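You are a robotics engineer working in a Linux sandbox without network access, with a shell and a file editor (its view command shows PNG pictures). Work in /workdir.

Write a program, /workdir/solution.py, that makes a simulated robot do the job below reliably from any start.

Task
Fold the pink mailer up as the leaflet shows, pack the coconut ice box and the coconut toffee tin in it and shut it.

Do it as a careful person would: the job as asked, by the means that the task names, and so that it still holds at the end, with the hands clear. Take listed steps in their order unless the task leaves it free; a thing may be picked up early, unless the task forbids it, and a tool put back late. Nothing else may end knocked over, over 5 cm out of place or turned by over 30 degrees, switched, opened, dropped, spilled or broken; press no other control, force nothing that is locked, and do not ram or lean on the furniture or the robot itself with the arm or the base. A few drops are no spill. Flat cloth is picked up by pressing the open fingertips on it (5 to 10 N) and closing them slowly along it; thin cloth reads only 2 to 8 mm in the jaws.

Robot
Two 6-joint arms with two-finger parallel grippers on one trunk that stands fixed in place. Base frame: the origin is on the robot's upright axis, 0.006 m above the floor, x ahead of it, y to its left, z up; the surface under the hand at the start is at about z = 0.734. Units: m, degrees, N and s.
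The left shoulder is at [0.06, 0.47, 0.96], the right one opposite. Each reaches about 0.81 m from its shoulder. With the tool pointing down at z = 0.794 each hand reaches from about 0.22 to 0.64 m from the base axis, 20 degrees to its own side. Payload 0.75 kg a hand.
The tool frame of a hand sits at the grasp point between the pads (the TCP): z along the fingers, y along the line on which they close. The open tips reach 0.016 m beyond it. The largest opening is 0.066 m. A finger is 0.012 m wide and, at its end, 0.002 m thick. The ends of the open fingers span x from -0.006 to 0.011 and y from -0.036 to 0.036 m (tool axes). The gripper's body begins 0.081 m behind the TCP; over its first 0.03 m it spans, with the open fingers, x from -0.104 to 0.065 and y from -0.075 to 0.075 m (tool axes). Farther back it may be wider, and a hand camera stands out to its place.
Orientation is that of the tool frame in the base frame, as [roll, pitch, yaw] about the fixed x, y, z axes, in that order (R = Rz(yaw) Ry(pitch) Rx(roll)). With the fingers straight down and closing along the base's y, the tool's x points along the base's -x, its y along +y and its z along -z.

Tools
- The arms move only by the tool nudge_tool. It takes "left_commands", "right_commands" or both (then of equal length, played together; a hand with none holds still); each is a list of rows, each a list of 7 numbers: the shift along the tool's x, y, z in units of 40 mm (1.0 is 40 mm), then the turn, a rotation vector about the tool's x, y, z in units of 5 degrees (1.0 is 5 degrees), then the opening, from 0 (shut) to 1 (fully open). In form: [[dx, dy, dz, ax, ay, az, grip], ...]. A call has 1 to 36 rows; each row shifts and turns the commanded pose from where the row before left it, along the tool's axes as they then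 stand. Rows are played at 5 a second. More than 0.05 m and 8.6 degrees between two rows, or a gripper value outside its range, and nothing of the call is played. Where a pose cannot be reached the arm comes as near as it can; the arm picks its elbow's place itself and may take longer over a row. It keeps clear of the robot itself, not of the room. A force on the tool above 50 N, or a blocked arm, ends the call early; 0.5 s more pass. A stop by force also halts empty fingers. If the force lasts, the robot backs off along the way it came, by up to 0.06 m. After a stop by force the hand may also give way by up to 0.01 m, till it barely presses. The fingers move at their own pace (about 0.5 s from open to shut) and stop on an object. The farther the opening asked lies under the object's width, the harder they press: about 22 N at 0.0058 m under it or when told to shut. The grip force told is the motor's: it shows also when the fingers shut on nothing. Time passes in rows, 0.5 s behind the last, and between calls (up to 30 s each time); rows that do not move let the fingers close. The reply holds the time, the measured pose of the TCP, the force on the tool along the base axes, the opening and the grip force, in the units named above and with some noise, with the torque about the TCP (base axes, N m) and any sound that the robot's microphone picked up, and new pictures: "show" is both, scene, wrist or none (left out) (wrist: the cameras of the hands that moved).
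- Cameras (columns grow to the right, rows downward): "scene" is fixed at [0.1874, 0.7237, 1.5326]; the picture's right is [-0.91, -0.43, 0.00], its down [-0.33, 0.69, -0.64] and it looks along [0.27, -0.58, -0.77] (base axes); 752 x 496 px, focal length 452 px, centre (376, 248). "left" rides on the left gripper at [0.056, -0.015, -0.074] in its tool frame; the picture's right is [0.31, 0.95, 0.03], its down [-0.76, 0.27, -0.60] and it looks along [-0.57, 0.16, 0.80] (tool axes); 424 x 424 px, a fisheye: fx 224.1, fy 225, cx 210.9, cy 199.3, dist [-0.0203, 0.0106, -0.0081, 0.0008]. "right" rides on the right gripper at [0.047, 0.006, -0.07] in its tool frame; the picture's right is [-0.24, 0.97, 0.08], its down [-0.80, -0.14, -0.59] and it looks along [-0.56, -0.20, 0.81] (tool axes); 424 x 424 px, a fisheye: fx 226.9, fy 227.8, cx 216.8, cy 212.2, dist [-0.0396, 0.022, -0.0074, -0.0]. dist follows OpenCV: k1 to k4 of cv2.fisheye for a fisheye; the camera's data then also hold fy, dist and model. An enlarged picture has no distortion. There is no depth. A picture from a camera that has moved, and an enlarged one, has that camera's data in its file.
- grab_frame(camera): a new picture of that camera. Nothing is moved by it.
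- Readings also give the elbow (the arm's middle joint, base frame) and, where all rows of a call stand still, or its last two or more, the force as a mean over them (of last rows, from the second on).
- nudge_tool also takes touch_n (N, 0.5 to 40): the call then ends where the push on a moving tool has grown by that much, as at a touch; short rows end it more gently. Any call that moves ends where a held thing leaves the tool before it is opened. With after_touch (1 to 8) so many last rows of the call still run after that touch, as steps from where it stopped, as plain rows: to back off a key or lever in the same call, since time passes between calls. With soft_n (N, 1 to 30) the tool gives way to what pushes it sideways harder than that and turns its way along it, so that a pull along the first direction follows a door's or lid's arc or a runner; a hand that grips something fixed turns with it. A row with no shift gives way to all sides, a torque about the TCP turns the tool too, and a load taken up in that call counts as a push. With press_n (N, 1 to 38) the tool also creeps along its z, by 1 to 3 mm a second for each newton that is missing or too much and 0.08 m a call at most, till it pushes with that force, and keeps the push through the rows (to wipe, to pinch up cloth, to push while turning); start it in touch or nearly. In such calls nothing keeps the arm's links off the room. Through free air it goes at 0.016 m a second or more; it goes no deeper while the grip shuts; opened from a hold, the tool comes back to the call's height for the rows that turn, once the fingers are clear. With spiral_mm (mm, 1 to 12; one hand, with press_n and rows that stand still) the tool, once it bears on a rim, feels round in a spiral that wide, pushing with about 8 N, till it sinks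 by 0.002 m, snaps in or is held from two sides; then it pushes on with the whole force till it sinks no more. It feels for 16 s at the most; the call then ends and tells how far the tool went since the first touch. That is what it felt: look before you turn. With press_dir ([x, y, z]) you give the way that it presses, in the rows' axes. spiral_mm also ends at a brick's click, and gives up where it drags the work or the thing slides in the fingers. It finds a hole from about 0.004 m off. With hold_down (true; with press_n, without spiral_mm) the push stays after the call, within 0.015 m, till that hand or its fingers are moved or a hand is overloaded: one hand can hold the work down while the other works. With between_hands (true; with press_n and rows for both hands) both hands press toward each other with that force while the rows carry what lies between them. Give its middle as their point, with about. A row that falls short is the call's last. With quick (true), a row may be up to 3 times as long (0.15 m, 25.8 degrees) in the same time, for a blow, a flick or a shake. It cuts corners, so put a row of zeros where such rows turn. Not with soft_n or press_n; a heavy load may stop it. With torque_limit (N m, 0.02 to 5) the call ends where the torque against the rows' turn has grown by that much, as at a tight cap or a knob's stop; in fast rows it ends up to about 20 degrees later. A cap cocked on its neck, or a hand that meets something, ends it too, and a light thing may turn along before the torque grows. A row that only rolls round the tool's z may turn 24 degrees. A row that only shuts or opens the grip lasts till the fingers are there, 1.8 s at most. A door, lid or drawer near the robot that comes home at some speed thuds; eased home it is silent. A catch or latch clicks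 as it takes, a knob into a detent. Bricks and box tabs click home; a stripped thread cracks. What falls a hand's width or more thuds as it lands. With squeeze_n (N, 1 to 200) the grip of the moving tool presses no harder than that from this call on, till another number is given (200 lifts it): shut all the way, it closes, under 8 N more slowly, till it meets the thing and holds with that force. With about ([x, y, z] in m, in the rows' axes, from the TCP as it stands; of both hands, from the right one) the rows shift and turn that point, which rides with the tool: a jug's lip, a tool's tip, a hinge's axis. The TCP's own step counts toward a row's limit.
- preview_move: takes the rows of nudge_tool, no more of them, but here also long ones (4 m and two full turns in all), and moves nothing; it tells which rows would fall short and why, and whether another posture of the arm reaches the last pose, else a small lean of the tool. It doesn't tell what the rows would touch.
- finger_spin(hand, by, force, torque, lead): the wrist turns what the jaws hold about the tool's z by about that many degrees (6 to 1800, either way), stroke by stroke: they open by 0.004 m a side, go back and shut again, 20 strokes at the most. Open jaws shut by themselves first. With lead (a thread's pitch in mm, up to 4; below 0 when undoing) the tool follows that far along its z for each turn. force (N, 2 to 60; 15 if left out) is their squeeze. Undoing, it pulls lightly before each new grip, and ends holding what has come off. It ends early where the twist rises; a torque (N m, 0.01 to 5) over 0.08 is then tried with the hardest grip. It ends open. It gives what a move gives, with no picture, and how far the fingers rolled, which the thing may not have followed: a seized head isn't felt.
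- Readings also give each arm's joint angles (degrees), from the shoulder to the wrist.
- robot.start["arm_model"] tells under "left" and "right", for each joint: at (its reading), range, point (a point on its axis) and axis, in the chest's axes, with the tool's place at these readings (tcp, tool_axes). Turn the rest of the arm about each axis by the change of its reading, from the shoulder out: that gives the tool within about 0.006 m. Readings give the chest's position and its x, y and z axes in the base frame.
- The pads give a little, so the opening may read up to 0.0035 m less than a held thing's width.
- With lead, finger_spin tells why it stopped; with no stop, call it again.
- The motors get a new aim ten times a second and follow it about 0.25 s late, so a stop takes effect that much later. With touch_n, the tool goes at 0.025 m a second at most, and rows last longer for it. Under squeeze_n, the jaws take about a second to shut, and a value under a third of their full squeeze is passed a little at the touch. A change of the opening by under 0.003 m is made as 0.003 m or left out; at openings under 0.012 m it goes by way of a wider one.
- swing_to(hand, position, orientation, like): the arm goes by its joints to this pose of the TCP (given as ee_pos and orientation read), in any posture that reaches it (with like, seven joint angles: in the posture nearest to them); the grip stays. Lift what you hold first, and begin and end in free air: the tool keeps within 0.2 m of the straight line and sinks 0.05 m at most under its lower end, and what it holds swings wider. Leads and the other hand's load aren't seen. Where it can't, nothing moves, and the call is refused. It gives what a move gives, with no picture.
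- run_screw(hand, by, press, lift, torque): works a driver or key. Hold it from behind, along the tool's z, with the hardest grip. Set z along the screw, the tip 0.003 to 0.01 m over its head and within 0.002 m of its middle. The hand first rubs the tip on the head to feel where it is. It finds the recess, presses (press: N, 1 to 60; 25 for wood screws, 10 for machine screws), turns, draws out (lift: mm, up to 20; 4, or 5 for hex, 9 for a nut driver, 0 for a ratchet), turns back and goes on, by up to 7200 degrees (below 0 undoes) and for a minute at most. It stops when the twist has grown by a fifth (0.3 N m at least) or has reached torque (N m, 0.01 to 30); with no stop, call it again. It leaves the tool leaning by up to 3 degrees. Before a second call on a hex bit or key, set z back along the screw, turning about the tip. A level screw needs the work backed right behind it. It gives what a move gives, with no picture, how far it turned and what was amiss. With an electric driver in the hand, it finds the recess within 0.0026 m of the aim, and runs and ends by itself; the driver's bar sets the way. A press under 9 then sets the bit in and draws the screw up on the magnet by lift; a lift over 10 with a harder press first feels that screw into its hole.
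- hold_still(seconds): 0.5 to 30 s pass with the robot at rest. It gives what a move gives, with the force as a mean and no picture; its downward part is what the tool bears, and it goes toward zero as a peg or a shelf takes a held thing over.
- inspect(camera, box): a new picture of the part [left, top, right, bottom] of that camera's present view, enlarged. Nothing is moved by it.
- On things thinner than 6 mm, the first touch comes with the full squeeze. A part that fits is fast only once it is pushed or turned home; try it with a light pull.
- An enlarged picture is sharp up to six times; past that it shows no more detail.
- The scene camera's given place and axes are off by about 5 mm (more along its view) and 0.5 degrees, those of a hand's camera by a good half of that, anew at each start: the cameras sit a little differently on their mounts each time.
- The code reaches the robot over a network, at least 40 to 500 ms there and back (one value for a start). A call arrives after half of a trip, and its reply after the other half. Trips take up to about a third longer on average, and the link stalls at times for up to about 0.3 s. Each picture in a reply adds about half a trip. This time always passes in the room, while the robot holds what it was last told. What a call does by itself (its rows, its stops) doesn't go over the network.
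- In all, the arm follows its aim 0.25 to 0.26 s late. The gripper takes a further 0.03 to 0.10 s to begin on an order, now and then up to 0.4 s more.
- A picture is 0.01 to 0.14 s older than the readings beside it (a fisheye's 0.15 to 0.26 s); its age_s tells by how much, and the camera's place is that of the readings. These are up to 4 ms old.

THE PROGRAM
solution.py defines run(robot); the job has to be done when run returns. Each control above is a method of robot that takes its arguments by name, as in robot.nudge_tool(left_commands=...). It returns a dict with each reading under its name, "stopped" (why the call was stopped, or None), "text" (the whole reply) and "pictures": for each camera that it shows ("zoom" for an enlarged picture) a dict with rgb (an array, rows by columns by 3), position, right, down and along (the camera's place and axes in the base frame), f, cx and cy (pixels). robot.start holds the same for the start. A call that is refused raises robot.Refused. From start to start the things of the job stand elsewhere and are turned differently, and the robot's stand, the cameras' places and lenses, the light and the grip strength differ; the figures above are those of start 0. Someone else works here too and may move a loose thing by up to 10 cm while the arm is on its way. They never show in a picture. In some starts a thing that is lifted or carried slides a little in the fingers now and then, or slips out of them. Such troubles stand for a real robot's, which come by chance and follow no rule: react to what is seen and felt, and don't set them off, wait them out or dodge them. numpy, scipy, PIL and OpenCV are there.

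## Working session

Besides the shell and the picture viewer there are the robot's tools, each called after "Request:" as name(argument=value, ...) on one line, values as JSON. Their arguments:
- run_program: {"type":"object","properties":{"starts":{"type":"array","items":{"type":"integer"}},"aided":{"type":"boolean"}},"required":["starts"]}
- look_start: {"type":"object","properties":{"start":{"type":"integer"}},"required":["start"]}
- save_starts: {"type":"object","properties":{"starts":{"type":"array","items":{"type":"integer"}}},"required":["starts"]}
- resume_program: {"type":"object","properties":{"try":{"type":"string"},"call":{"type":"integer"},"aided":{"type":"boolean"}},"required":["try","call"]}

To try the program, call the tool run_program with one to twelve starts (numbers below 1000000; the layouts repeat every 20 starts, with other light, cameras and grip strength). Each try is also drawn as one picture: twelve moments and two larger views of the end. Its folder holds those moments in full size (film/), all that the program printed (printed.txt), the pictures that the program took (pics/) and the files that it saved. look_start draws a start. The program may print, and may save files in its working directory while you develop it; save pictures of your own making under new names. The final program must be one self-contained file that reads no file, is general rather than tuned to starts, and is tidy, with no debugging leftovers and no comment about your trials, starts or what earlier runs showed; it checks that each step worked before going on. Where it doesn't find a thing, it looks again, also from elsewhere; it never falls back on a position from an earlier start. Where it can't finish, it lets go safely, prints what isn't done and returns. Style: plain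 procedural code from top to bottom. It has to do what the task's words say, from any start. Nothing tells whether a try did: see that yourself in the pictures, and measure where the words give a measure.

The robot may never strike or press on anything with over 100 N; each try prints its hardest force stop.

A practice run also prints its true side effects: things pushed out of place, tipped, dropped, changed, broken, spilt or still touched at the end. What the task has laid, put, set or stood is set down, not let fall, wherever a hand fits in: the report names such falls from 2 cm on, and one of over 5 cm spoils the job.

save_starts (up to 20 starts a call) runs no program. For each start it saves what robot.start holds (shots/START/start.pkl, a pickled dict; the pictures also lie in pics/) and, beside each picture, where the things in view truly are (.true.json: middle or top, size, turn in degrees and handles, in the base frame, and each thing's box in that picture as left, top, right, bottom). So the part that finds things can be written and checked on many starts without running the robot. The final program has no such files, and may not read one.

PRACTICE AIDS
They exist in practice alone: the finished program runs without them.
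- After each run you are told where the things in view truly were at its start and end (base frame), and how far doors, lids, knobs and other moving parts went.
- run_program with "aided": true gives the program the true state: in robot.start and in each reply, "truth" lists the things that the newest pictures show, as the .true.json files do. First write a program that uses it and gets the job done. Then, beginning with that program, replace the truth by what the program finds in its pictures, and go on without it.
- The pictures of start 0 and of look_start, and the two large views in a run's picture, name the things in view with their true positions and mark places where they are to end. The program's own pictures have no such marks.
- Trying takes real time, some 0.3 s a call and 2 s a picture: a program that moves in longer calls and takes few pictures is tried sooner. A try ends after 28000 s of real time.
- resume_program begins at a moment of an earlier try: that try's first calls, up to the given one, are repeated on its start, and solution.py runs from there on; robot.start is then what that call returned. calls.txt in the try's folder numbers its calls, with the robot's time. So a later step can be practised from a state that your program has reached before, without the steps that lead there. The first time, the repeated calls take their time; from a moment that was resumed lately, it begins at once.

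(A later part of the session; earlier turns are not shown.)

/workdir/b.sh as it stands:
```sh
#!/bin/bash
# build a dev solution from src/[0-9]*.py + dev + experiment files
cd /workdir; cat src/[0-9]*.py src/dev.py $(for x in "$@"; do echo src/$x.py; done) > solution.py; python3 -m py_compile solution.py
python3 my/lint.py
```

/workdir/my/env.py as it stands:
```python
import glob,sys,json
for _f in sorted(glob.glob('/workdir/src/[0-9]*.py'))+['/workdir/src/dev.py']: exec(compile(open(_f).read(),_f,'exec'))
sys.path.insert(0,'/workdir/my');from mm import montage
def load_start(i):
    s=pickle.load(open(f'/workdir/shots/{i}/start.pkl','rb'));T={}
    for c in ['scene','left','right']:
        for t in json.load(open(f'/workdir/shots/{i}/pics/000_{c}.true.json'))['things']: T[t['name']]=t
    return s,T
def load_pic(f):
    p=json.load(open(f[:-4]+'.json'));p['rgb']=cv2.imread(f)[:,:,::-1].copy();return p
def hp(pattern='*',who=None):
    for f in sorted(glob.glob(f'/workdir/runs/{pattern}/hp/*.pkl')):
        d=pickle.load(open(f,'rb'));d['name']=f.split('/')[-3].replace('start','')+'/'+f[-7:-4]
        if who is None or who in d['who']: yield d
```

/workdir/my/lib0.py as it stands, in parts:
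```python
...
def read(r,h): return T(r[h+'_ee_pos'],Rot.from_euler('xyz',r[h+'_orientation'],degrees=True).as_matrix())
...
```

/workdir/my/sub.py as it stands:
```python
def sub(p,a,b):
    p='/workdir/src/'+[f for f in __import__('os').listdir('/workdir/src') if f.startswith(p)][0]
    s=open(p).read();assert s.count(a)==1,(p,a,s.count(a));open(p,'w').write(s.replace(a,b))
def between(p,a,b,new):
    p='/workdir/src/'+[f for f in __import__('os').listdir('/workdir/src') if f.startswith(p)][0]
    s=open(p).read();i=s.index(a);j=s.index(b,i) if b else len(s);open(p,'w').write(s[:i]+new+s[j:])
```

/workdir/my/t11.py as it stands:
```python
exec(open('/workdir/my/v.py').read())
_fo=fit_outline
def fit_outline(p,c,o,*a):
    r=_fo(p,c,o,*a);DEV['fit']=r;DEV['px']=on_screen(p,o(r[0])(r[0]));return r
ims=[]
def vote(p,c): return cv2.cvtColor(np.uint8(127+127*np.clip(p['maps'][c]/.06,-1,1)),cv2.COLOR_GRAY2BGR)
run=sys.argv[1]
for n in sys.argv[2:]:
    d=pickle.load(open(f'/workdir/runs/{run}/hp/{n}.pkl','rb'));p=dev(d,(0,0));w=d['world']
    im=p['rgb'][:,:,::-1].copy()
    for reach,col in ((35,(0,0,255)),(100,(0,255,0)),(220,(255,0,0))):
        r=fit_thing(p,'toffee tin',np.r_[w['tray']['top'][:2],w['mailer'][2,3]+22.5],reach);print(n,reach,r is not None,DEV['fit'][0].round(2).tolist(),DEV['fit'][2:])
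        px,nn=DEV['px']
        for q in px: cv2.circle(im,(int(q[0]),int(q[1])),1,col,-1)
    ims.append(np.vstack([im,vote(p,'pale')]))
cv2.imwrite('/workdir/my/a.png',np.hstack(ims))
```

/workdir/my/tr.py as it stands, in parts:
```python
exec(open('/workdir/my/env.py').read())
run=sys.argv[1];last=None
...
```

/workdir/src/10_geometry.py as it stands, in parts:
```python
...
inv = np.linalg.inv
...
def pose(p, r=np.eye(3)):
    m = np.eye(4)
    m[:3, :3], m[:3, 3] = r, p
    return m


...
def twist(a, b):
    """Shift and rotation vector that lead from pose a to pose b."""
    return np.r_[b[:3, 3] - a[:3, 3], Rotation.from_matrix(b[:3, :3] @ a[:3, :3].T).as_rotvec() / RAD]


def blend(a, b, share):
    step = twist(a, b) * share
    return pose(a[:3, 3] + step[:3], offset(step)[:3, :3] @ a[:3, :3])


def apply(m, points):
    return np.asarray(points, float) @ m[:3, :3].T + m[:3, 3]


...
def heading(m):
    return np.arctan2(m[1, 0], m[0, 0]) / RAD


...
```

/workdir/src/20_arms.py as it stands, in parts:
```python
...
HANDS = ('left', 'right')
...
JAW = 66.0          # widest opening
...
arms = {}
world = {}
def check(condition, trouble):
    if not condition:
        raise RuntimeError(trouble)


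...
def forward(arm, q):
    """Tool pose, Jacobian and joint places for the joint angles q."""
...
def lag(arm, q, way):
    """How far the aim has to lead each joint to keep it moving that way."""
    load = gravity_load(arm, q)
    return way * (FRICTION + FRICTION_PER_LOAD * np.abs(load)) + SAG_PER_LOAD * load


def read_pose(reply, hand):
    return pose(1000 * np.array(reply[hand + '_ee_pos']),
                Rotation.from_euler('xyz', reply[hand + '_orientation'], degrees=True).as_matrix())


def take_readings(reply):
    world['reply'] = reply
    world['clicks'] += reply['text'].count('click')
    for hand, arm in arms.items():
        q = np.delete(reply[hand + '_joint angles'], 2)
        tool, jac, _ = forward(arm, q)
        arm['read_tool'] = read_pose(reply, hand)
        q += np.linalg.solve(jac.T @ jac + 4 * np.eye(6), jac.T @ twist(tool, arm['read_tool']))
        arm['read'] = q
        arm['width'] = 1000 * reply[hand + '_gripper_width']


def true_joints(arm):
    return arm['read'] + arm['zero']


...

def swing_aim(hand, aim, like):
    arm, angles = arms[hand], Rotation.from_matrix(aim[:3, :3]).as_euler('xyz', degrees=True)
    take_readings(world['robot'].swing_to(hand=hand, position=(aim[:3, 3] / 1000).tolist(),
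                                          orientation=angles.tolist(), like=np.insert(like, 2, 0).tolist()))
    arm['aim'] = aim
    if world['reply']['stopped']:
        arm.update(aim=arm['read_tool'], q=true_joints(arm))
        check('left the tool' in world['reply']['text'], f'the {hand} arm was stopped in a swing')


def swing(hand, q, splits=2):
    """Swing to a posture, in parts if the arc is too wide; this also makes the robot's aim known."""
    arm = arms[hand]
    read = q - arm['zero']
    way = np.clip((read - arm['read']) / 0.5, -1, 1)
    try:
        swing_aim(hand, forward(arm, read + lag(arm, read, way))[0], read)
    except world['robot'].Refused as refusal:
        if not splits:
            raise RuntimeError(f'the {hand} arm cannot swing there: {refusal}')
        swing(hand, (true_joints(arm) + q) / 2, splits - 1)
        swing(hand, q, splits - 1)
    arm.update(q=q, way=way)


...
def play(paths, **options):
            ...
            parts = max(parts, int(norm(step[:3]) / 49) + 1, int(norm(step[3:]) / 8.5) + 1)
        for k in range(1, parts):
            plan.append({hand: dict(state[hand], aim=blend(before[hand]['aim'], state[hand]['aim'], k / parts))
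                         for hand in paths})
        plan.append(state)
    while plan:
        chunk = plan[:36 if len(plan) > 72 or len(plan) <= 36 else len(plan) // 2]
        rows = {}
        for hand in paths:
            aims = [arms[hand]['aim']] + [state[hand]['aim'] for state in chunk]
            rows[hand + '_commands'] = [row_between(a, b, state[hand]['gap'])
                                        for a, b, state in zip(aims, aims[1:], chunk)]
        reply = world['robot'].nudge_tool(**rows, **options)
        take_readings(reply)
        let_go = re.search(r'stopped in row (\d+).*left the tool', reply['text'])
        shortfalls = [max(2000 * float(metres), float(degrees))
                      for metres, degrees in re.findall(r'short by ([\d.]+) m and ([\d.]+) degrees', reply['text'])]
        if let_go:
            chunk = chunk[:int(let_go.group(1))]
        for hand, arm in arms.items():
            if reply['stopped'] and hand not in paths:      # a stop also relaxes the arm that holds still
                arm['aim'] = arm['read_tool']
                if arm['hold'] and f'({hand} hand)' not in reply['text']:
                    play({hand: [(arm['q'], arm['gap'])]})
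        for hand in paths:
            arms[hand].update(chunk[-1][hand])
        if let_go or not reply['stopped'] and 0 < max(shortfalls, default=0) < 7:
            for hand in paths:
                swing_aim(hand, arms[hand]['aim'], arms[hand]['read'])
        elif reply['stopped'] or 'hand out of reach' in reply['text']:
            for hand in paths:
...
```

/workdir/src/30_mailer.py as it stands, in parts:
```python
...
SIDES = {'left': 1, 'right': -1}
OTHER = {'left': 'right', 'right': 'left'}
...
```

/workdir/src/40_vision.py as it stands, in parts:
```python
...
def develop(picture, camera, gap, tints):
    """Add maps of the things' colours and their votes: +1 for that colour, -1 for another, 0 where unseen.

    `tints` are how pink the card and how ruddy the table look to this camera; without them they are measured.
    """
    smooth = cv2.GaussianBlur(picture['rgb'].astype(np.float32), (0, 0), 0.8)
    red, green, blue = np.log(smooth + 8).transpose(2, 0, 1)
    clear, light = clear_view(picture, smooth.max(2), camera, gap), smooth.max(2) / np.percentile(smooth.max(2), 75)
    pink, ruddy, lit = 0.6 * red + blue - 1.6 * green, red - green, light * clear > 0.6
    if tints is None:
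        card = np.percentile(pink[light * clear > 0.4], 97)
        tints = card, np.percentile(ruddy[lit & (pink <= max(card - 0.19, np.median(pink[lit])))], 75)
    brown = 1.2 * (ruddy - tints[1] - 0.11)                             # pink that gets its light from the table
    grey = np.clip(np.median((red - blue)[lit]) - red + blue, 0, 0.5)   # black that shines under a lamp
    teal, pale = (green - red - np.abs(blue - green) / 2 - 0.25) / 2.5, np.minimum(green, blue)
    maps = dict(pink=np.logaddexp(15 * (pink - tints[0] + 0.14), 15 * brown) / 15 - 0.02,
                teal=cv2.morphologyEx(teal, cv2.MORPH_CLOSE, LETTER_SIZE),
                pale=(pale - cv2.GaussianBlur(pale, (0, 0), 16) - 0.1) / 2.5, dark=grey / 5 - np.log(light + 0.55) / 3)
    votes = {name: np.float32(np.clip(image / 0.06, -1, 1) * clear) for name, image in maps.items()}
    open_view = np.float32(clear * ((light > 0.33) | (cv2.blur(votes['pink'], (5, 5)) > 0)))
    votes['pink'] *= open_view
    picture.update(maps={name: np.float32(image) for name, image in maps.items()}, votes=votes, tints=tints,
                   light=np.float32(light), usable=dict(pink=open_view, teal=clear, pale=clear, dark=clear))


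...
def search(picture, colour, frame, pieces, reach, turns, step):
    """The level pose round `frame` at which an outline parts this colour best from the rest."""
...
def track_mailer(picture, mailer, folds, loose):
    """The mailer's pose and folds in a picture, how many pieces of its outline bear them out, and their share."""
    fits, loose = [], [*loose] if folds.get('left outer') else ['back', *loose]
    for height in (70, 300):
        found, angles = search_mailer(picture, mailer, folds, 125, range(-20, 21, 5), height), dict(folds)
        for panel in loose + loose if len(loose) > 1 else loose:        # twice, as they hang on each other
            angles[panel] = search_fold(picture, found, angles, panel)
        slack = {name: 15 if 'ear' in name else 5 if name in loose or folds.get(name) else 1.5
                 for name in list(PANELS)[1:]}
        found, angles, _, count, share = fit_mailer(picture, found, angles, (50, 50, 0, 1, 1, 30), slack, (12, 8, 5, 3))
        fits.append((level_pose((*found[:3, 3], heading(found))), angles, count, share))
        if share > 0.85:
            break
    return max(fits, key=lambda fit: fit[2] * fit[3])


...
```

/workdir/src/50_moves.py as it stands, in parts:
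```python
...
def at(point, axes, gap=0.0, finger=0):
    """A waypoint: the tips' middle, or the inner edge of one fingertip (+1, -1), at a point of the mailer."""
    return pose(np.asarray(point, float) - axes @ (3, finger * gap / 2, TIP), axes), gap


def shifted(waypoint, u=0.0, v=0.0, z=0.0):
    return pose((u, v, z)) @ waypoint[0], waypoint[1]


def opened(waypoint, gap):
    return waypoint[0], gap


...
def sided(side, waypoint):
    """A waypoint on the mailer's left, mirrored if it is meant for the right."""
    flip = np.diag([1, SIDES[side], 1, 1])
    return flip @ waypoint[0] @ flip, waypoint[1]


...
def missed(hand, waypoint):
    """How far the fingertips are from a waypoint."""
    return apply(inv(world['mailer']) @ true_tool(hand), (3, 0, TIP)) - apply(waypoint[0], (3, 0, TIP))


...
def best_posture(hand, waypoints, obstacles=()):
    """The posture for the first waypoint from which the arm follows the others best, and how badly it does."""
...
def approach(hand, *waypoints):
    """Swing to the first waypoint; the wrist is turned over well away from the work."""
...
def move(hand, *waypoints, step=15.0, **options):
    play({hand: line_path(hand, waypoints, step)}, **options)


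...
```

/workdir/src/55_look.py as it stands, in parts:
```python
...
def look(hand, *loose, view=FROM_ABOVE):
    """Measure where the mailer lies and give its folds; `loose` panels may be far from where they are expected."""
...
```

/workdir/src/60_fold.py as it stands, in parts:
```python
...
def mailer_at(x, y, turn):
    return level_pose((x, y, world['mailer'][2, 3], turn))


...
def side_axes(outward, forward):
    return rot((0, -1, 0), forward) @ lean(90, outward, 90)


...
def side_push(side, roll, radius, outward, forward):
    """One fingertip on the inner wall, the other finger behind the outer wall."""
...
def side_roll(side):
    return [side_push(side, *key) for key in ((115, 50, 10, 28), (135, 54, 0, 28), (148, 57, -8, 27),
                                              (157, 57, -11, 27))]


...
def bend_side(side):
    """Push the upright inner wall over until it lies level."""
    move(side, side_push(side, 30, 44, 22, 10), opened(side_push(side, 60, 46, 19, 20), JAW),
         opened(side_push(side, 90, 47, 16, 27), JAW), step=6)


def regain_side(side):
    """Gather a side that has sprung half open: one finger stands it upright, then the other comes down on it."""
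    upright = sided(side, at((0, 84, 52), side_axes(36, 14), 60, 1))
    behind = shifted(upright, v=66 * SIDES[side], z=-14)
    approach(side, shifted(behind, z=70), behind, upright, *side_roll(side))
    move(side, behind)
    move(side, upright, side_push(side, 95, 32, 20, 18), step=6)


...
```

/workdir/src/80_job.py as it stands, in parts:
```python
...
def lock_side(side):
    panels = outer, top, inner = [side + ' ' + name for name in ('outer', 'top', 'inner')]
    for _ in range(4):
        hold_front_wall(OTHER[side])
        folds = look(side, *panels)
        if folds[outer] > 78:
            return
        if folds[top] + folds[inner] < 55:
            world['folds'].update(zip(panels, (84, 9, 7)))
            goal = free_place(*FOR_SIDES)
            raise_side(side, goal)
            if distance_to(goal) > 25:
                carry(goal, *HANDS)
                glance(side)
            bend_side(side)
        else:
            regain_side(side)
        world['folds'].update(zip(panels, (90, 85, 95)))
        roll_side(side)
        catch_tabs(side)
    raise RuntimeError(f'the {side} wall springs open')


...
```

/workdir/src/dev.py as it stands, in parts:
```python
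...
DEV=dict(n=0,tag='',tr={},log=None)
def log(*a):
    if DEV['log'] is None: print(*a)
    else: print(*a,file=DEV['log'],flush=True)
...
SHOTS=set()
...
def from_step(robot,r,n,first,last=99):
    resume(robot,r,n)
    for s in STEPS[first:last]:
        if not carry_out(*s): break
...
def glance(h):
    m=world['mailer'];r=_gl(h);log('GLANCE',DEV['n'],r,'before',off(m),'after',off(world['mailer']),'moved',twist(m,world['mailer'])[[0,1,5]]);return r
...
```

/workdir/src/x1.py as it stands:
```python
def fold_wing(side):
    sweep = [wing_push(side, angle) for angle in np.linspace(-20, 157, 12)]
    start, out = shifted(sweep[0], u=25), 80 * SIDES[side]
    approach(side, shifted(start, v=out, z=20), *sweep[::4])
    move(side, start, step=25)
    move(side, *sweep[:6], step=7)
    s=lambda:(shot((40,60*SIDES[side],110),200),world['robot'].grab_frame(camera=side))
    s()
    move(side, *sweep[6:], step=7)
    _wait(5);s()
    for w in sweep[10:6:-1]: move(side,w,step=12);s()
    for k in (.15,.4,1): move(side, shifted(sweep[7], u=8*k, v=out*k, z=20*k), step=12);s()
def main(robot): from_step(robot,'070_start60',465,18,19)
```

```bash
cd /workdir; cat > my/t15.py <<'E'
import glob,re
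for r in sorted(glob.glob('/workdir/runs/0[4-9]*_start*')):
    try: L=open(r+'/log.txt').read().split('\n')
    except: continue
    tr={}
    for l in L:
        if l.startswith('      T'): tr.update(re.findall(r'(\w+)=(-?\d+)',l))
        if l.startswith('LOOK') and re.search('[RL]T=',l):
            e=dict(re.findall(r'(\w+)=(-?\d+)',l));s='R' if 'RT' in e else 'L';t=[int(tr.get(s+k,0)) for k in 'OTI'];v=[int(e[s+k]) for k in 'OTI']
            if 5<t[0]<80 or t[0]<=5 and max(abs(sum(v)),abs(sum(v[1:])))>10: print(r[14:],l.split()[1],t,v,sum(t),sum(v),re.search(r'off.*?\] \d+ [\d.]+',l).group(0))
E
python3 my/t15.py | tail -30
```

```text
054_start68 413 [53, 27, 82] [83, 85, 95] 162 263 off [9.8 6.  6.7] 45 0.3
054_start68 416 [53, 27, 82] [66, 85, 95] 162 246 off [ 5.3 31.6  6. ] 58 0.32
054_start68 419 [53, 27, 82] [83, 85, 95] 162 263 off [8.3 6.6 6.1] 68 0.34
054_start68 437 [53, 27, 81] [74, 85, 95] 161 254 off [  1.  -25.3   1.5] 116 0.61
054_start68 440 [53, 27, 81] [75, 85, 95] 161 255 off [  1.8 -27.6   1.1] 84 0.51
054_start68 443 [53, 27, 81] [75, 85, 95] 161 255 off [  2.2 -28.4   1. ] 100 0.56
054_start68 446 [53, 27, 81] [71, 85, 95] 161 251 off [  2.3 -22.7   0.7] 103 0.51
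054_start68 449 [53, 27, 81] [66, 85, 95] 161 246 off [  1.9 -16.6   1.1] 105 0.51
054_start68 467 [53, 27, 81] [74, 85, 95] 161 254 off [  1.5 -24.9   0.8] 98 0.57
054_start68 470 [53, 27, 81] [75, 85, 95] 161 255 off [  2.3 -27.1   0.6] 93 0.51
054_start68 473 [53, 27, 81] [76, 85, 95] 161 256 off [  2.7 -28.6   0.4] 88 0.54
054_start68 476 [53, 27, 81] [67, 85, 95] 161 247 off [  2.3 -16.8   0.5] 109 0.56
054_start68 479 [53, 27, 81] [73, 85, 95] 161 253 off [  3.  -23.9   0.5] 91 0.44
054_start68 497 [53, 27, 81] [74, 85, 95] 161 254 off [  1.2 -26.3   0.6] 95 0.56
054_start68 500 [53, 27, 81] [75, 85, 95] 161 255 off [  2.  -26.9   0.6] 96 0.54
054_start68 503 [53, 27, 81] [76, 85, 95] 161 256 off [  2.9 -29.    0.3] 96 0.53
054_start68 506 [53, 27, 81] [63, 85, 95] 161 243 off [  2.1 -13.5   0.5] 103 0.53
054_start68 509 [53, 27, 81] [72, 85, 95] 161 252 off [  2.5 -22.    0.6] 104 0.5
070_start64 276 [0, 1, 0] [43, 70, 0] 1 113 off [-90.3   5.5 135.8] 37 0.24
070_start64 279 [0, 1, 0] [48, 62, 2] 1 112 off [-91.6   8.6 136.3] 35 0.2
070_start64 282 [0, 1, 0] [23, 62, 3] 1 88 off [-75.5 -12.  144.3] 33 0.17
070_start64 285 [0, 1, 0] [31, 12, 2] 1 45 off [-69.4 -37.  145.3] 45 0.21
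070_start64 296 [0, 1, 0] [51, 2, 62] 1 115 off [-89.5   3.4 135.7] 36 0.24
070_start64 299 [0, 1, 0] [50, 61, 2] 1 113 off [-91.7   9.5 135.9] 40 0.24
070_start64 302 [0, 1, 0] [47, 2, 62] 1 111 off [-89.3   1.6 136. ] 38 0.21
070_start64 305 [0, 1, 0] [18, -2, -2] 1 14 off [-63.1 -47.6 144. ] 50 0.24
076_start60 471 [0, 93, 87] [90, 85, 95] 180 270 off [ 1.1  1.3 -0.4] 115 0.81
081_start96 373 [68, 42, 1] [71, 84, 95] 111 250 off [  0.9 -23.4   0. ] 120 0.57
081_start96 376 [68, 42, 1] [72, 84, 95] 111 251 off [  1.3 -24.6  -0.2] 103 0.51
081_start96 379 [68, 42, 1] [50, 85, 95] 111 230 off [-0.4 -0.5 -0.1] 185 0.78
```

```bash
cd /workdir; python3 my/t15.py | head -12; grep -B1 "^LOOK \(283\|303\|331\|37.\|403\|45.\|44.\)" runs/081_start96/log.txt | cut -c1-200; grep -B1 "^LOOK 330" runs/081_start95/log.txt | cut -c1-200; ./P 081_start96 265 460 5 330 "right"
```

```text
043_start26 357 [52, 57, 43] [51, 37, 62] 152 150 off [1.8 1.5 0.4] 146 0.88
043_start26 426 [52, 52, 62] [53, 47, 64] 166 164 off [1.6 1.2 0.4] 149 0.88
043_start26 670 [52, 33, 73] [51, 43, 59] 158 153 off [ 1.4 -0.5 -0.3] 137 0.94
044_start26 588 [0, 0, 63] [51, 51, 64] 63 166 off [ 1.6  0.2 -0.3] 132 0.9
045_start21 218 [-8, 2, 0] [-12, 78, 8] -6 74 off [-13.5  48.   -2. ] 95 0.43
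045_start21 221 [-8, 2, 0] [-13, 77, 5] -6 69 off [-10.   45.7  -0.8] 79 0.39
049_start36 498 [0, 91, 89] [67, 6, 16] 180 89 off [-48.  138.1 -96.7] 91 0.55
049_start36 501 [0, 91, 89] [90, 85, 95] 180 270 off [-49.4 138.4 -96.3] 87 0.45
049_start36 504 [0, 91, 89] [88, 85, 95] 180 268 off [ -32.5   28.5 -101.7] 44 0.26
054_start68 326 [52, 49, 66] [68, 85, 95] 167 248 off [  2.  -16.6   0.4] 94 0.54
054_start68 329 [52, 49, 66] [68, 85, 95] 167 248 off [  2.4 -15.9   0.4] 85 0.48
054_start68 332 [52, 49, 66] [61, 84, 95] 167 240 off [ 2.  -6.3  1.1] 100 0.57
      T 283 ([0.379, 0.055, 0.745], 2.0, 0) front=90 back=85 lid=1 LFE=96 LBE=93 LO=1 LT=1 LI=1 RFE=94 RBE=88 RI=6
LOOK 283 [382.8  57.8   3. ] moved [ -4.3 -12.5  -1.1] off [-0.1 -0.1  0.7] 186 0.9 lid=1 tuck=-1 RT=69 RFE=49 RI=-12 front=76 RBE=43 RW=3 back=83 RO=51
--
      T 303 ([0.381, 0.056, 0.745], 2.0, 0) front=90 back=83 lid=1 LFE=96 LBE=93 LT=1 LI=1 RFE=94 RBE=93
LOOK 303 [385.   59.4   3. ] moved [ 2.2  1.6 -0. ] off [0.1 0.4 0.6] 147 0.72 lid=1 tuck=1 RT=69 RFE=92 RI=80 front=87 RBE=92 RW=39 back=80 RO=51
--
LOOK 328 [386.8  51.6   3.7] moved [ 1.8 -7.8  0.7] off [ 0.9 -7.4  0.4] 111 0.58 lid=1 tuck=-4 RT=85 RFE=92 RI=95 front=88 RBE=92 RW=36 back=83 RO=61
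LOOK 331 [386.2  59.4   3.2] moved [1.2 0.  0.2] off [ 0.3  0.4 -0.2] 173 0.76 lid=1 tuck=-0 RT=85 RFE=70 RI=95 front=130 RBE=43 RW=1 back=79 RO=51
--
      T 373 ([0.383, 0.056, 0.744], 3.0, 0) front=89 back=81 LFE=96 LBE=93 LT=1 LI=1 RFE=94 RT=42 RI=1
LOOK 373 [387.8  35.6   3.4] moved [  1.9 -23.7   0.6] off [  0.9 -23.4   0. ] 120 0.57 RI=95 back=87 RO=71 RT=84
      T 376 ([0.383, 0.056, 0.744], 3.0, 0) front=89 back=81 LFE=96 LBE=93 LT=1 LI=1 RFE=94 RBE=93 RI=1
LOOK 376 [388.2  34.4   3.2] moved [  2.4 -24.9   0.4] off [  1.3 -24.6  -0.2] 103 0.51 lid=-1 tuck=-5 RT=84 RFE=92 RI=95 front=88 RBE=92 RW=46 back=87 RO=72
LOOK 379 [386.5  58.5   3.3] moved [ 0.7 -0.7  0.5] off [-0.4 -0.5 -0.1] 185 0.78 lid=1 tuck=0 RT=85 RFE=64 RI=95 front=130 RBE=46 RW=2 back=78 RO=50
--
      T 403 ([0.386, 0.055, 0.745], 3.0, 1) front=88 back=80 LFE=96 LBE=93 LT=1 LI=1 RFE=94 RT=41 RI=1
LOOK 403 [390.6  58.2   3.6] moved [ 4.1 -0.4  0.3] off [0.7 0.1 0.2] 160 0.85 RI=46 back=78 RO=55 RT=-6
--
      T 442 ([0.39, 0.054, 0.748], 4.0, 2) front=88 back=82 LFE=96 LBE=93 LT=1 LI=1 RFE=89 RT=42 RI=65
LOOK 442 [396.4  56.6   3.7] moved [ 5.7 -1.6  0.1] off [ 2.5 -0.5 -0.7] 147 0.73 RI=95 back=79 RO=54 RT=84
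      T 445 ([0.39, 0.054, 0.748], 4.0, 2) front=88 back=82 LFE=96 LBE=93 LT=1 LI=1 RFE=89 RBE=88 RI=65
LOOK 445 [397.4  31.9   3.6] moved [  6.8 -26.3   0. ] off [  3.5 -25.2  -0.8] 115 0.52 lid=-2 tuck=-3 RT=85 RFE=92 RI=95 front=87 RBE=92 RW=36 back=86 RO=73
LOOK 448 [397.2  35.7   3.6] moved [  6.6 -22.5  -0. ] off [  3.3 -21.4  -0.8] 95 0.45 lid=-2 tuck=-3 RT=85 RFE=92 RI=95 front=88 RBE=92 RW=33 back=85 RO=70
LOOK 451 [397.2  55.1   5.2] moved [ 6.6 -3.1  1.6] off [ 3.4 -2.   0.8] 146 0.65 lid=0 tuck=0 RT=84 RFE=92 RI=95 front=87 RBE=92 RW=30 back=78 RO=56
      T 330 ([0.388, 0.058, 0.744], 5.0, 0) front=89 back=84 lid=1 LFE=93 LBE=93 LO=0 LT=1 LI=1 RFE=89 RT=53 RI=34
LOOK 330 [389.4  57.5   4.4] moved [3.4 0.6 0.8] off [ 1.  -0.2 -0.3] 170 0.93 RI=77 RT=12 back=81 RO=52
[267, 277, 280, 283, 297, 300, 303, 325, 328, 331, 373, 376, 379, 403, 442, 445, 448, 451]
```

View /workdir/my/a.png

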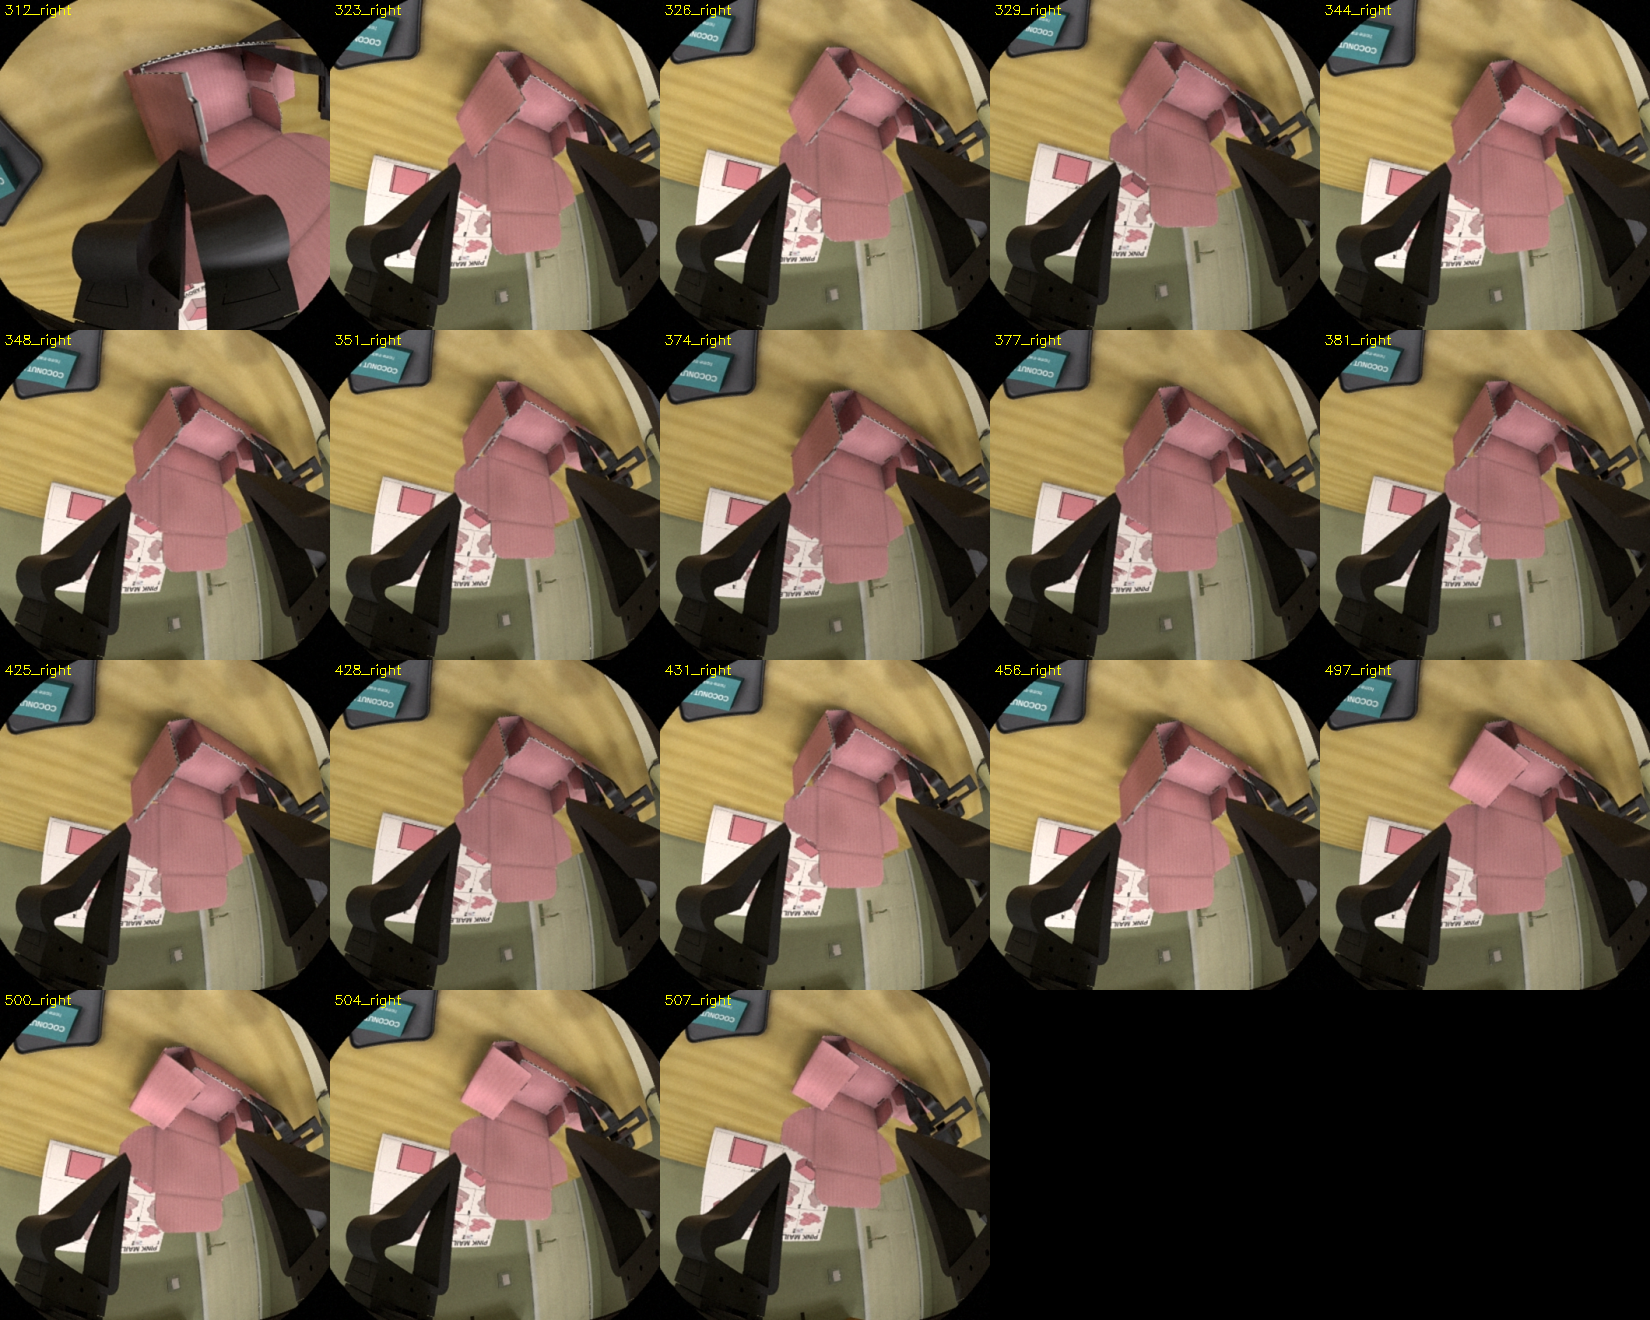

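```bash
cd /workdir; cp -r src old/src_081
cat > my/e.py <<'E'
exec(open('/workdir/my/sub.py').read())
sub('20','''def swing_aim(hand''','''def resting_aim(arm):
    """After a stop the robot aims each arm so that it stays where it is."""
    return forward(arm, arm['read'] + lag(arm, arm['read'], 0))[0]


def swing_aim(hand''')
sub('20',"arm.update(aim=arm['read_tool'], q=true_joints(arm))","arm.update(aim=resting_aim(arm), q=true_joints(arm))")
sub('20',"                arm['aim'] = arm['read_tool']\n","                arm['aim'] = resting_aim(arm)\n")
sub('20','''        arm['read_tool'] = read_pose(reply, hand)
        q += np.linalg.solve(jac.T @ jac + 4 * np.eye(6), jac.T @ twist(tool, arm['read_tool']))
        arm['read'] = q
''','''        arm['read'] = q + np.linalg.solve(jac.T @ jac + 4 * np.eye(6), jac.T @ twist(tool, read_pose(reply, hand)))
''')
sub('20','''            for hand in paths:
                swing_aim(hand, arms[hand]['aim'], arms[hand]['read'])
''','''            for hand in paths:
                renew_aim(hand)
''')
sub('20','''def swing(hand, q''','''def renew_aim(hand):
    arm = arms[hand]
    try:
        swing_aim(hand, arm['aim'], arm['read'])
    except world['robot'].Refused:
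        arm['aim'] = resting_aim(arm)


def swing(hand, q''')
sub('40',"    teal, pale = (green - red - np.abs(blue - green) / 2 - 0.25) / 2.5, np.minimum(green, blue)\n",
"""    teal, white = (green - red - np.abs(blue - green) / 2 - 0.25) / 2.5, smooth.min(2) + 8
""")
sub('40',"pale=(pale - cv2.GaussianBlur(pale, (0, 0), 16) - 0.1) / 2.5, dark=","pale=(np.log(white / cv2.GaussianBlur(white, (0, 0), 16)) - 0.1) / 2.5,\n                dark=")
sub('40',"    for height in (70, 300):\n","    for height in (70, 300, -np.inf):       # sought by its low parts, by all of it, or left where it is expected\n")
sub('80',"if folds[top] + folds[inner] < 55:","if folds[outer] < 35:")
sub('80','''    panels = outer, top, inner = [side + ' ' + name for name in ('outer', 'top', 'inner')]
''','''    panels = [side + ' ' + name for name in ('outer', 'top', 'inner')]
''')
sub('80','''        folds = look(side, *panels)
        if folds[outer] > 78:
            return
        if folds[outer] < 35:''','''        angle = look(side, *panels)[side + ' outer']
        if angle > 78:
            return
        if angle < 35:''')
sub('80',"                glance(side)\n","                glance(side)\n                world['mailer'] = blend(goal, world['mailer'], 0.5)\n")
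sub('60','''    move(side, side_push(side, 30, 44, 22, 10), opened(side_push(side, 60, 46, 19, 20), JAW),
         opened(side_push(side, 90, 47, 16, 27), JAW), step=6)
''','''    slanted, level = opened(side_push(side, 60, 46, 19, 20), JAW), opened(side_push(side, 90, 47, 16, 27), JAW)
    move(side, side_push(side, 30, 44, 22, 10), slanted, level, step=6)
    for _ in range(2):
        if missed(side, level)[2] > 11:     # the outer finger has landed on the wall, which thus stands farther out
            move(side, slanted, step=6)
            world['mailer'] = world['mailer'] @ pose((0, 4 * SIDES[side], 0))
            move(side, slanted, level, step=6)
    check(missed(side, level)[2] < 11, f'a finger landed on the {side} wall')
''')
E
python3 my/e.py; cat my/rg.py; cat > my/t16.py <<'E'
exec(open('/workdir/my/env.py').read())
a,w,*_=pickle.load(open('/workdir/runs/081_start96/st/331.pkl','rb'));arms.update(a);world.update(w)
for side in HANDS:
  for ow,fw,gap,v,z in ((36,14,60,210,60),(24,0,45,200,70),(20,0,50,205,70),(30,20,55,205,60),(24,14,50,205,60)):
    out=[]
    for P in ((385,60,3),(360,110,3),(350,180,3),(385,150,3)):
        world['mailer']=mailer_at(*P)
        upright = sided(side, at((0, 84, 52), side_axes(36, 14), 60, 1))
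        behind = shifted(upright, v=66 * SIDES[side], z=-14)
        far=sided(side, at((0, v, z), side_axes(ow, fw), gap, 1))
        q,b=best_posture(side,[far,behind,upright,*side_roll(side)]);q0,b0=best_posture(side,[shifted(behind,z=70),behind,upright,*side_roll(side)])
        out.append((round(q[4]),round(b,1),round(b0,1)))
    print(side,ow,fw,str(out).replace('np.float64',''))
E
python3 my/t16.py
```

```text
exec(open('/workdir/my/v.py').read())
N=0
for run in sorted(glob.glob('/workdir/runs/'+sys.argv[1])):
  for l in open(run+'/log.txt'):
    m=re.match(r'LOOK (\d+) \[(.*?)\].* (\d+) ([\d.]+) (\w+=.*)',l)
    if not m: continue
    old={k:int(v) for k,v in re.findall(r'(\w+)=(-?\d+)',m.group(5))}
    if len(old)<2 and len(sys.argv)<3: continue
    d=pickle.load(open(f'{run}/hp/{int(m.group(1)):03d}.pkl','rb'));p=dev(d,d['pic']['pink_level']);w=d['world'];world.update(w)
    L=[k for k in PANELS if short(k) in old and (k!='back' or 'stand_wall' in d['who'] and 'front' not in old)]
    M,f,c,s=track_mailer(p,w['mailer'],w['folds'],L);N+=1
    dp=np.r_[M[:2,3],heading(M)]-np.array(m.group(2).split(),float)
    ch=[(short(k),old[short(k)],round(f[k]),d['tr'].get(k)) for k in L if abs(f[k]-old[short(k)])>3]
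    if abs(dp).max()>1.5 or ch or s<float(m.group(4))-.04: print(run[-11:],m.group(1),dp,m.group(4),round(s,2),ch[:4])
print(N)
left 36 14 [(28, (7.0), (7.0)), (32, (14.7), (14.7)), (39, (12.0), (12.0)), (37, (14.1), (14.1))]
left 24 0 [(38, (7.0), (7.0)), (38, (14.7), (14.7)), (42, (12.0), (12.0)), (42, (14.1), (14.1))]
left 20 0 [(39, (7.0), (7.0)), (38, (14.7), (14.7)), (41, (12.0), (12.0)), (42, (14.1), (14.1))]
left 30 20 [(17, (7.0), (7.0)), (21, (14.7), (14.7)), (29, (12.0), (12.0)), (26, (14.1), (14.1))]
left 24 14 [(19, (7.0), (7.0)), (20, (14.7), (14.7)), (26, (12.0), (12.0)), (25, (14.1), (14.1))]
right 36 14 [(25, (0.0), (0.0)), (20, (0.0), (0.0)), (18, (16.4), (16.4)), (22, (11.6), (11.6))]
right 24 0 [(43, (0.0), (0.0)), (42, (0.0), (0.0)), (45, (16.4), (16.4)), (47, (11.6), (11.6))]
right 20 0 [(45, (0.0), (0.0)), (45, (0.0), (0.0)), (49, (16.4), (16.4)), (50, (11.6), (11.6))]
right 30 20 [(14, (1.7), (0.0)), (11, (4.8), (0.0)), (14, (16.4), (16.4)), (15, (11.6), (11.6))]
right 24 14 [(23, (0.0), (0.0)), (22, (0.0), (0.0)), (27, (16.4), (16.4)), (28, (11.6), (11.6))]
```

```bash
cd /workdir; cat > my/e.py <<'E'
exec(open('/workdir/my/sub.py').read())
sub('60',"approach(side, shifted(behind, z=70), behind, upright","approach(side, shifted(behind, v=62 * SIDES[side], z=30), behind, upright")
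E
python3 my/e.py; sed -i "s/d\['pic'\]\['pink_level'\])/tints_of(dict(d,name=run.split('\/')[-1].replace('start','')+'\/0')))/" my/rg.py; python3 my/rg.py 081_start96 | cut -c1-170; sed -i 's/return dict(cur=.*/return dict(new=p["maps"]["pale"])/; /^      lin=/d' my/t13.py; OMP_NUM_THREADS=1 python3 my/t13.py; python3 my/t11.py 081_start102 346 349 355 361 | cut -c1-14 | tr '\n' ' '; ls runs/081_start96/st/32[0-5].pkl; echo "def main(robot): SHOTS.update(['regain_side','bend_side']);from_step(robot,'081_start96',321,10,12)" > src/x1.py; ./b.sh x1
```

```text
081_start96 277 [-0.9 25.8 -0.1] 0.52 0.9 [('RO', 73, 54, 91.0), ('RT', 85, -8, 54.1), ('RI', 95, 71, 5.7)]
081_start96 280 [-1.2 25.   0.3] 0.49 0.81 [('front', 87, 76, 89.5), ('tuck', -3, 1, -0.0), ('RFE', 82, 49, 94.5), ('RBE', 83, 3, 97.9)]
081_start96 297 [-0.5 22.6 -0.1] 0.55 0.86 [('RO', 71, 52, 90.6), ('RT', 85, 13, 45.3), ('RI', 95, 35, 0.2)]
081_start96 300 [-0.7  9.  -0.4] 0.58 0.76 [('front', 88, 130, 89.8), ('RFE', 92, 70, 94.5), ('RBE', 92, 44, 93.4), ('RO', 60, 50, 90.6)]
081_start96 303 [-0.6  0.2 -0.1] 0.72 0.86 [('front', 87, 129, 89.8), ('RFE', 92, 66, 94.5), ('RBE', 92, 50, 93.4), ('RT', 69, 18, 45.3)]
081_start96 325 [-0.7 23.  -0.2] 0.55 0.87 [('RO', 70, 52, 89.4), ('RT', 85, 5, 42.2), ('RI', 95, 38, 1.4)]
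081_start96 328 [-0.3  8.6 -0.2] 0.58 0.78 [('front', 88, 108, 89.3), ('tuck', -4, 0, -0.0), ('RFE', 92, 61, 94.5), ('RBE', 92, 46, 93.4)]
081_start96 373 [-0.7 23.3 -0.3] 0.57 0.92 [('RO', 71, 52, 68.0), ('RT', 84, 5, 41.6), ('RI', 95, 38, 1.4)]
081_start96 376 [-1.6 24.9  0.1] 0.51 0.78 [('front', 88, 122, 88.9), ('tuck', -5, 0, -0.0), ('RFE', 92, 62, 94.5), ('RBE', 92, 45, 93.3)]
081_start96 403 [0.1 0.3 0. ] 0.85 0.87 [('RT', -6, 15, 41.2), ('RI', 46, 28, 1.3)]
081_start96 442 [-0.1  0.8 -0.1] 0.73 0.84 [('RT', 84, 1, 41.9)]
081_start96 445 [-1.8 25.3  0.3] 0.52 0.79 [('front', 87, 131, 88.3), ('lid', -2, 1, 0.2), ('RFE', 92, 60, 89.4), ('RBE', 92, 37, 88.5)]
081_start96 448 [-1.9 22.3  0.4] 0.45 0.79 [('front', 88, 130, 88.3), ('lid', -2, 2, 0.2), ('RFE', 92, 62, 89.4), ('RBE', 92, 37, 88.5)]
081_start96 451 [-1.7  2.5 -0.9] 0.65 0.82 [('front', 87, 119, 88.2), ('RFE', 92, 59, 89.4), ('RBE', 92, 37, 88.5), ('RO', 56, 53, 90.6)]
48
new 530 527 mean [1.72, 0.22, 0.99] sd [0.91, 0.93, 0.05] miss [('047_29/457', 1), ('081_102/358', 0), ('081_102/358', 1)] false []
346 35 True [- 346 100 True [ 346 220 True [ 349 35 True [- 349 100 True [ 349 220 True [ 355 35 True [- 355 100 True [ 355 220 True [ 361 35 True [- 361 100 True [ 361 220 True [ runs/081_start96/st/322.pkl
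runs/081_start96/st/323.pkl
runs/081_start96/st/324.pkl
runs/081_start96/st/325.pkl
```

```bash
cd /workdir; cat > src/x1.py <<'E'
def main(robot):
    SHOTS.update(['regain_side','bend_side']);from_step(robot,'081_start96',323,10,12)
E
./b.sh x1
```

```text
(no output)
```

Request:
resume_program(try="081_start96", call=323, aided=true)

```text
start 96: the program ran to its end; ended at 767 s after 27 calls; force stops 0; side effects: gift front is still touched; picture: runs/082_start96/film.png
truly, at the start (base frame, m): pink mailer middle [0.362, 0.114, 0.744], turned -97.0 degrees; coconut ice box middle [0.368, -0.241, 0.757], turned -92.0 degrees; pink mailer inside top [0.366, 0.114, 0.746], turned -97.0 degrees; coconut toffee tin middle [0.271, -0.255, 0.756], turned -99.0 degrees; pink mailer front wall middle [0.275, 0.124, 0.744], turned to 0.0 degrees (shut 90.0, open 0.0); pink mailer right inner wall middle [0.341, -0.069, 0.744], turned to 0.0 degrees (shut 90.0, open 0.0); pink mailer left outer wall middle [0.376, 0.228, 0.744], turned to -0.0 degrees (shut 90.0, open 0.0); pink mailer left front ear middle [0.288, 0.229, 0.744], turned to -0.0 degrees (shut 90.0, open 0.0); pink mailer back wall middle [0.45, 0.104, 0.744], turned to -0.0 degrees (shut 90.0, open 0.0); pink mailer right outer wall middle [0.349, 0.0, 0.744], turned to -0.0 degrees (shut 90.0, open 0.0); pink mailer right front ear middle [0.264, 0.02, 0.744], turned to -0.0 degrees (shut 90.0, open 0.0); pink mailer right wall top middle [0.345, -0.035, 0.744], turned to 0.0 degrees (shut 90.0, open 0.0); black sweets tray middle [0.328, -0.245, 0.749], turned -70.0 degrees; pink mailer left wall top middle [0.38, 0.263, 0.744], turned to 0.0 degrees (shut 90.0, open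 0.0); pink mailer left back ear middle [0.461, 0.208, 0.744], turned to 0.0 degrees (shut 90.0, open 0.0); pink mailer right back ear middle [0.436, 0.0, 0.744], turned to 0.0 degrees (shut 90.0, open 0.0)
truly, at the end (base frame, m): pink mailer middle [0.383, 0.057, 0.746], turned -87.0 degrees; coconut ice box middle [0.368, -0.241, 0.757], turned -92.0 degrees; pink mailer inside top [0.387, 0.057, 0.747], turned -87.0 degrees; coconut toffee tin middle [0.271, -0.255, 0.756], turned -99.0 degrees; pink mailer left front ear middle [0.347, 0.132, 0.777], turned to 95.7 degrees (shut 90.0, open 0.0); pink mailer front wall middle [0.326, 0.053, 0.777], turned to 89.5 degrees (shut 90.0, open 0.0); pink mailer left back ear middle [0.411, 0.137, 0.778], turned to 93.2 degrees (shut 90.0, open 0.0); pink mailer left outer wall middle [0.376, 0.172, 0.748], turned to 0.5 degrees (shut 90.0, open 0.0); pink mailer back wall middle [0.44, 0.06, 0.777], turned to 88.1 degrees (shut 90.0, open 0.0); pink mailer left wall top middle [0.374, 0.207, 0.748], turned to 1.1 degrees (shut 90.0, open 0.0); pink mailer right front ear middle [0.356, -0.025, 0.775], turned to 89.5 degrees (shut 90.0, open 0.0); pink mailer right inner wall middle [0.387, -0.02, 0.776], turned to 88.6 degrees (shut 90.0, open 0.0); pink mailer right wall top middle [0.388, -0.024, 0.807], turned to 90.8 degrees (shut 90.0, open 0.0); pink mailer lid middle [0.443, 0.059, 0.863], turned to 0.2 degrees (shut 90.0, open 0.0); pink mailer left lid wing middle [0.438, 0.154, 0.865], turned to 0.0 degrees (shut 90.0, open 0.0); pink mailer right outer wall middle [0.388, -0.027, 0.776], turned to 89.6 degrees (shut 90.0, open 0.0)
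truly, parts that move: pink mailer front wall turns from 90 (shut) to 0 (open) degrees: 0 at the start, 0 to 145.5 on the way, 89.5 at the end; pink mailer right inner wall turns from 90 (shut) to 0 (open) degrees: 0 at the start, -8.2 to 111 on the way, 88.6 at the end; pink mailer left outer wall turns from 90 (shut) to 0 (open) degrees: -0 at the start, -0 to 4.5 on the way, 0.5 at the end; pink mailer left front ear turns from 90 (shut) to 0 (open) degrees: -0 at the start, -36.1 to 163.2 on the way, 95.7 at the end; pink mailer back wall turns from 90 (shut) to 0 (open) degrees: -0 at the start, -0 to 146.1 on the way, 88.1 at the end; pink mailer right outer wall turns from 90 (shut) to 0 (open) degrees: -0 at the start, -0.4 to 91 on the way, 89.6 at the end; pink mailer right front ear turns from 90 (shut) to 0 (open) degrees: -0 at the start, -20.6 to 163.1 on the way, 89.5 at the end; pink mailer right wall top turns from 90 (shut) to 0 (open) degrees: 0 at the start, -0.1 to 94.9 on the way, 90.8 at the end
```

```bash
cd /workdir; cat > src/x1.py <<'E'
_nt=note_truth
def note_truth(r):
    _nt(r)
    if 'truth' in r: log('  SW',DEV['n'],[(n[8:11],apply(inv(DEV['M']),1000*np.array(DEV['things'][n]['centre'])).round().tolist(),round((DEV['things'][n]['yaw']-heading(DEV['M'])+90)%180-90),DEV['things'][n]['tilt']) for n in('coconut ice box','coconut toffee tin') if n in DEV['fresh']])
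def main(robot):
    SHOTS.update(['lower_sweet','loosen','move_sweet']);from_step(robot,'081_start95',430,16,17)
E
./b.sh x1
```

```text
(no output)
```

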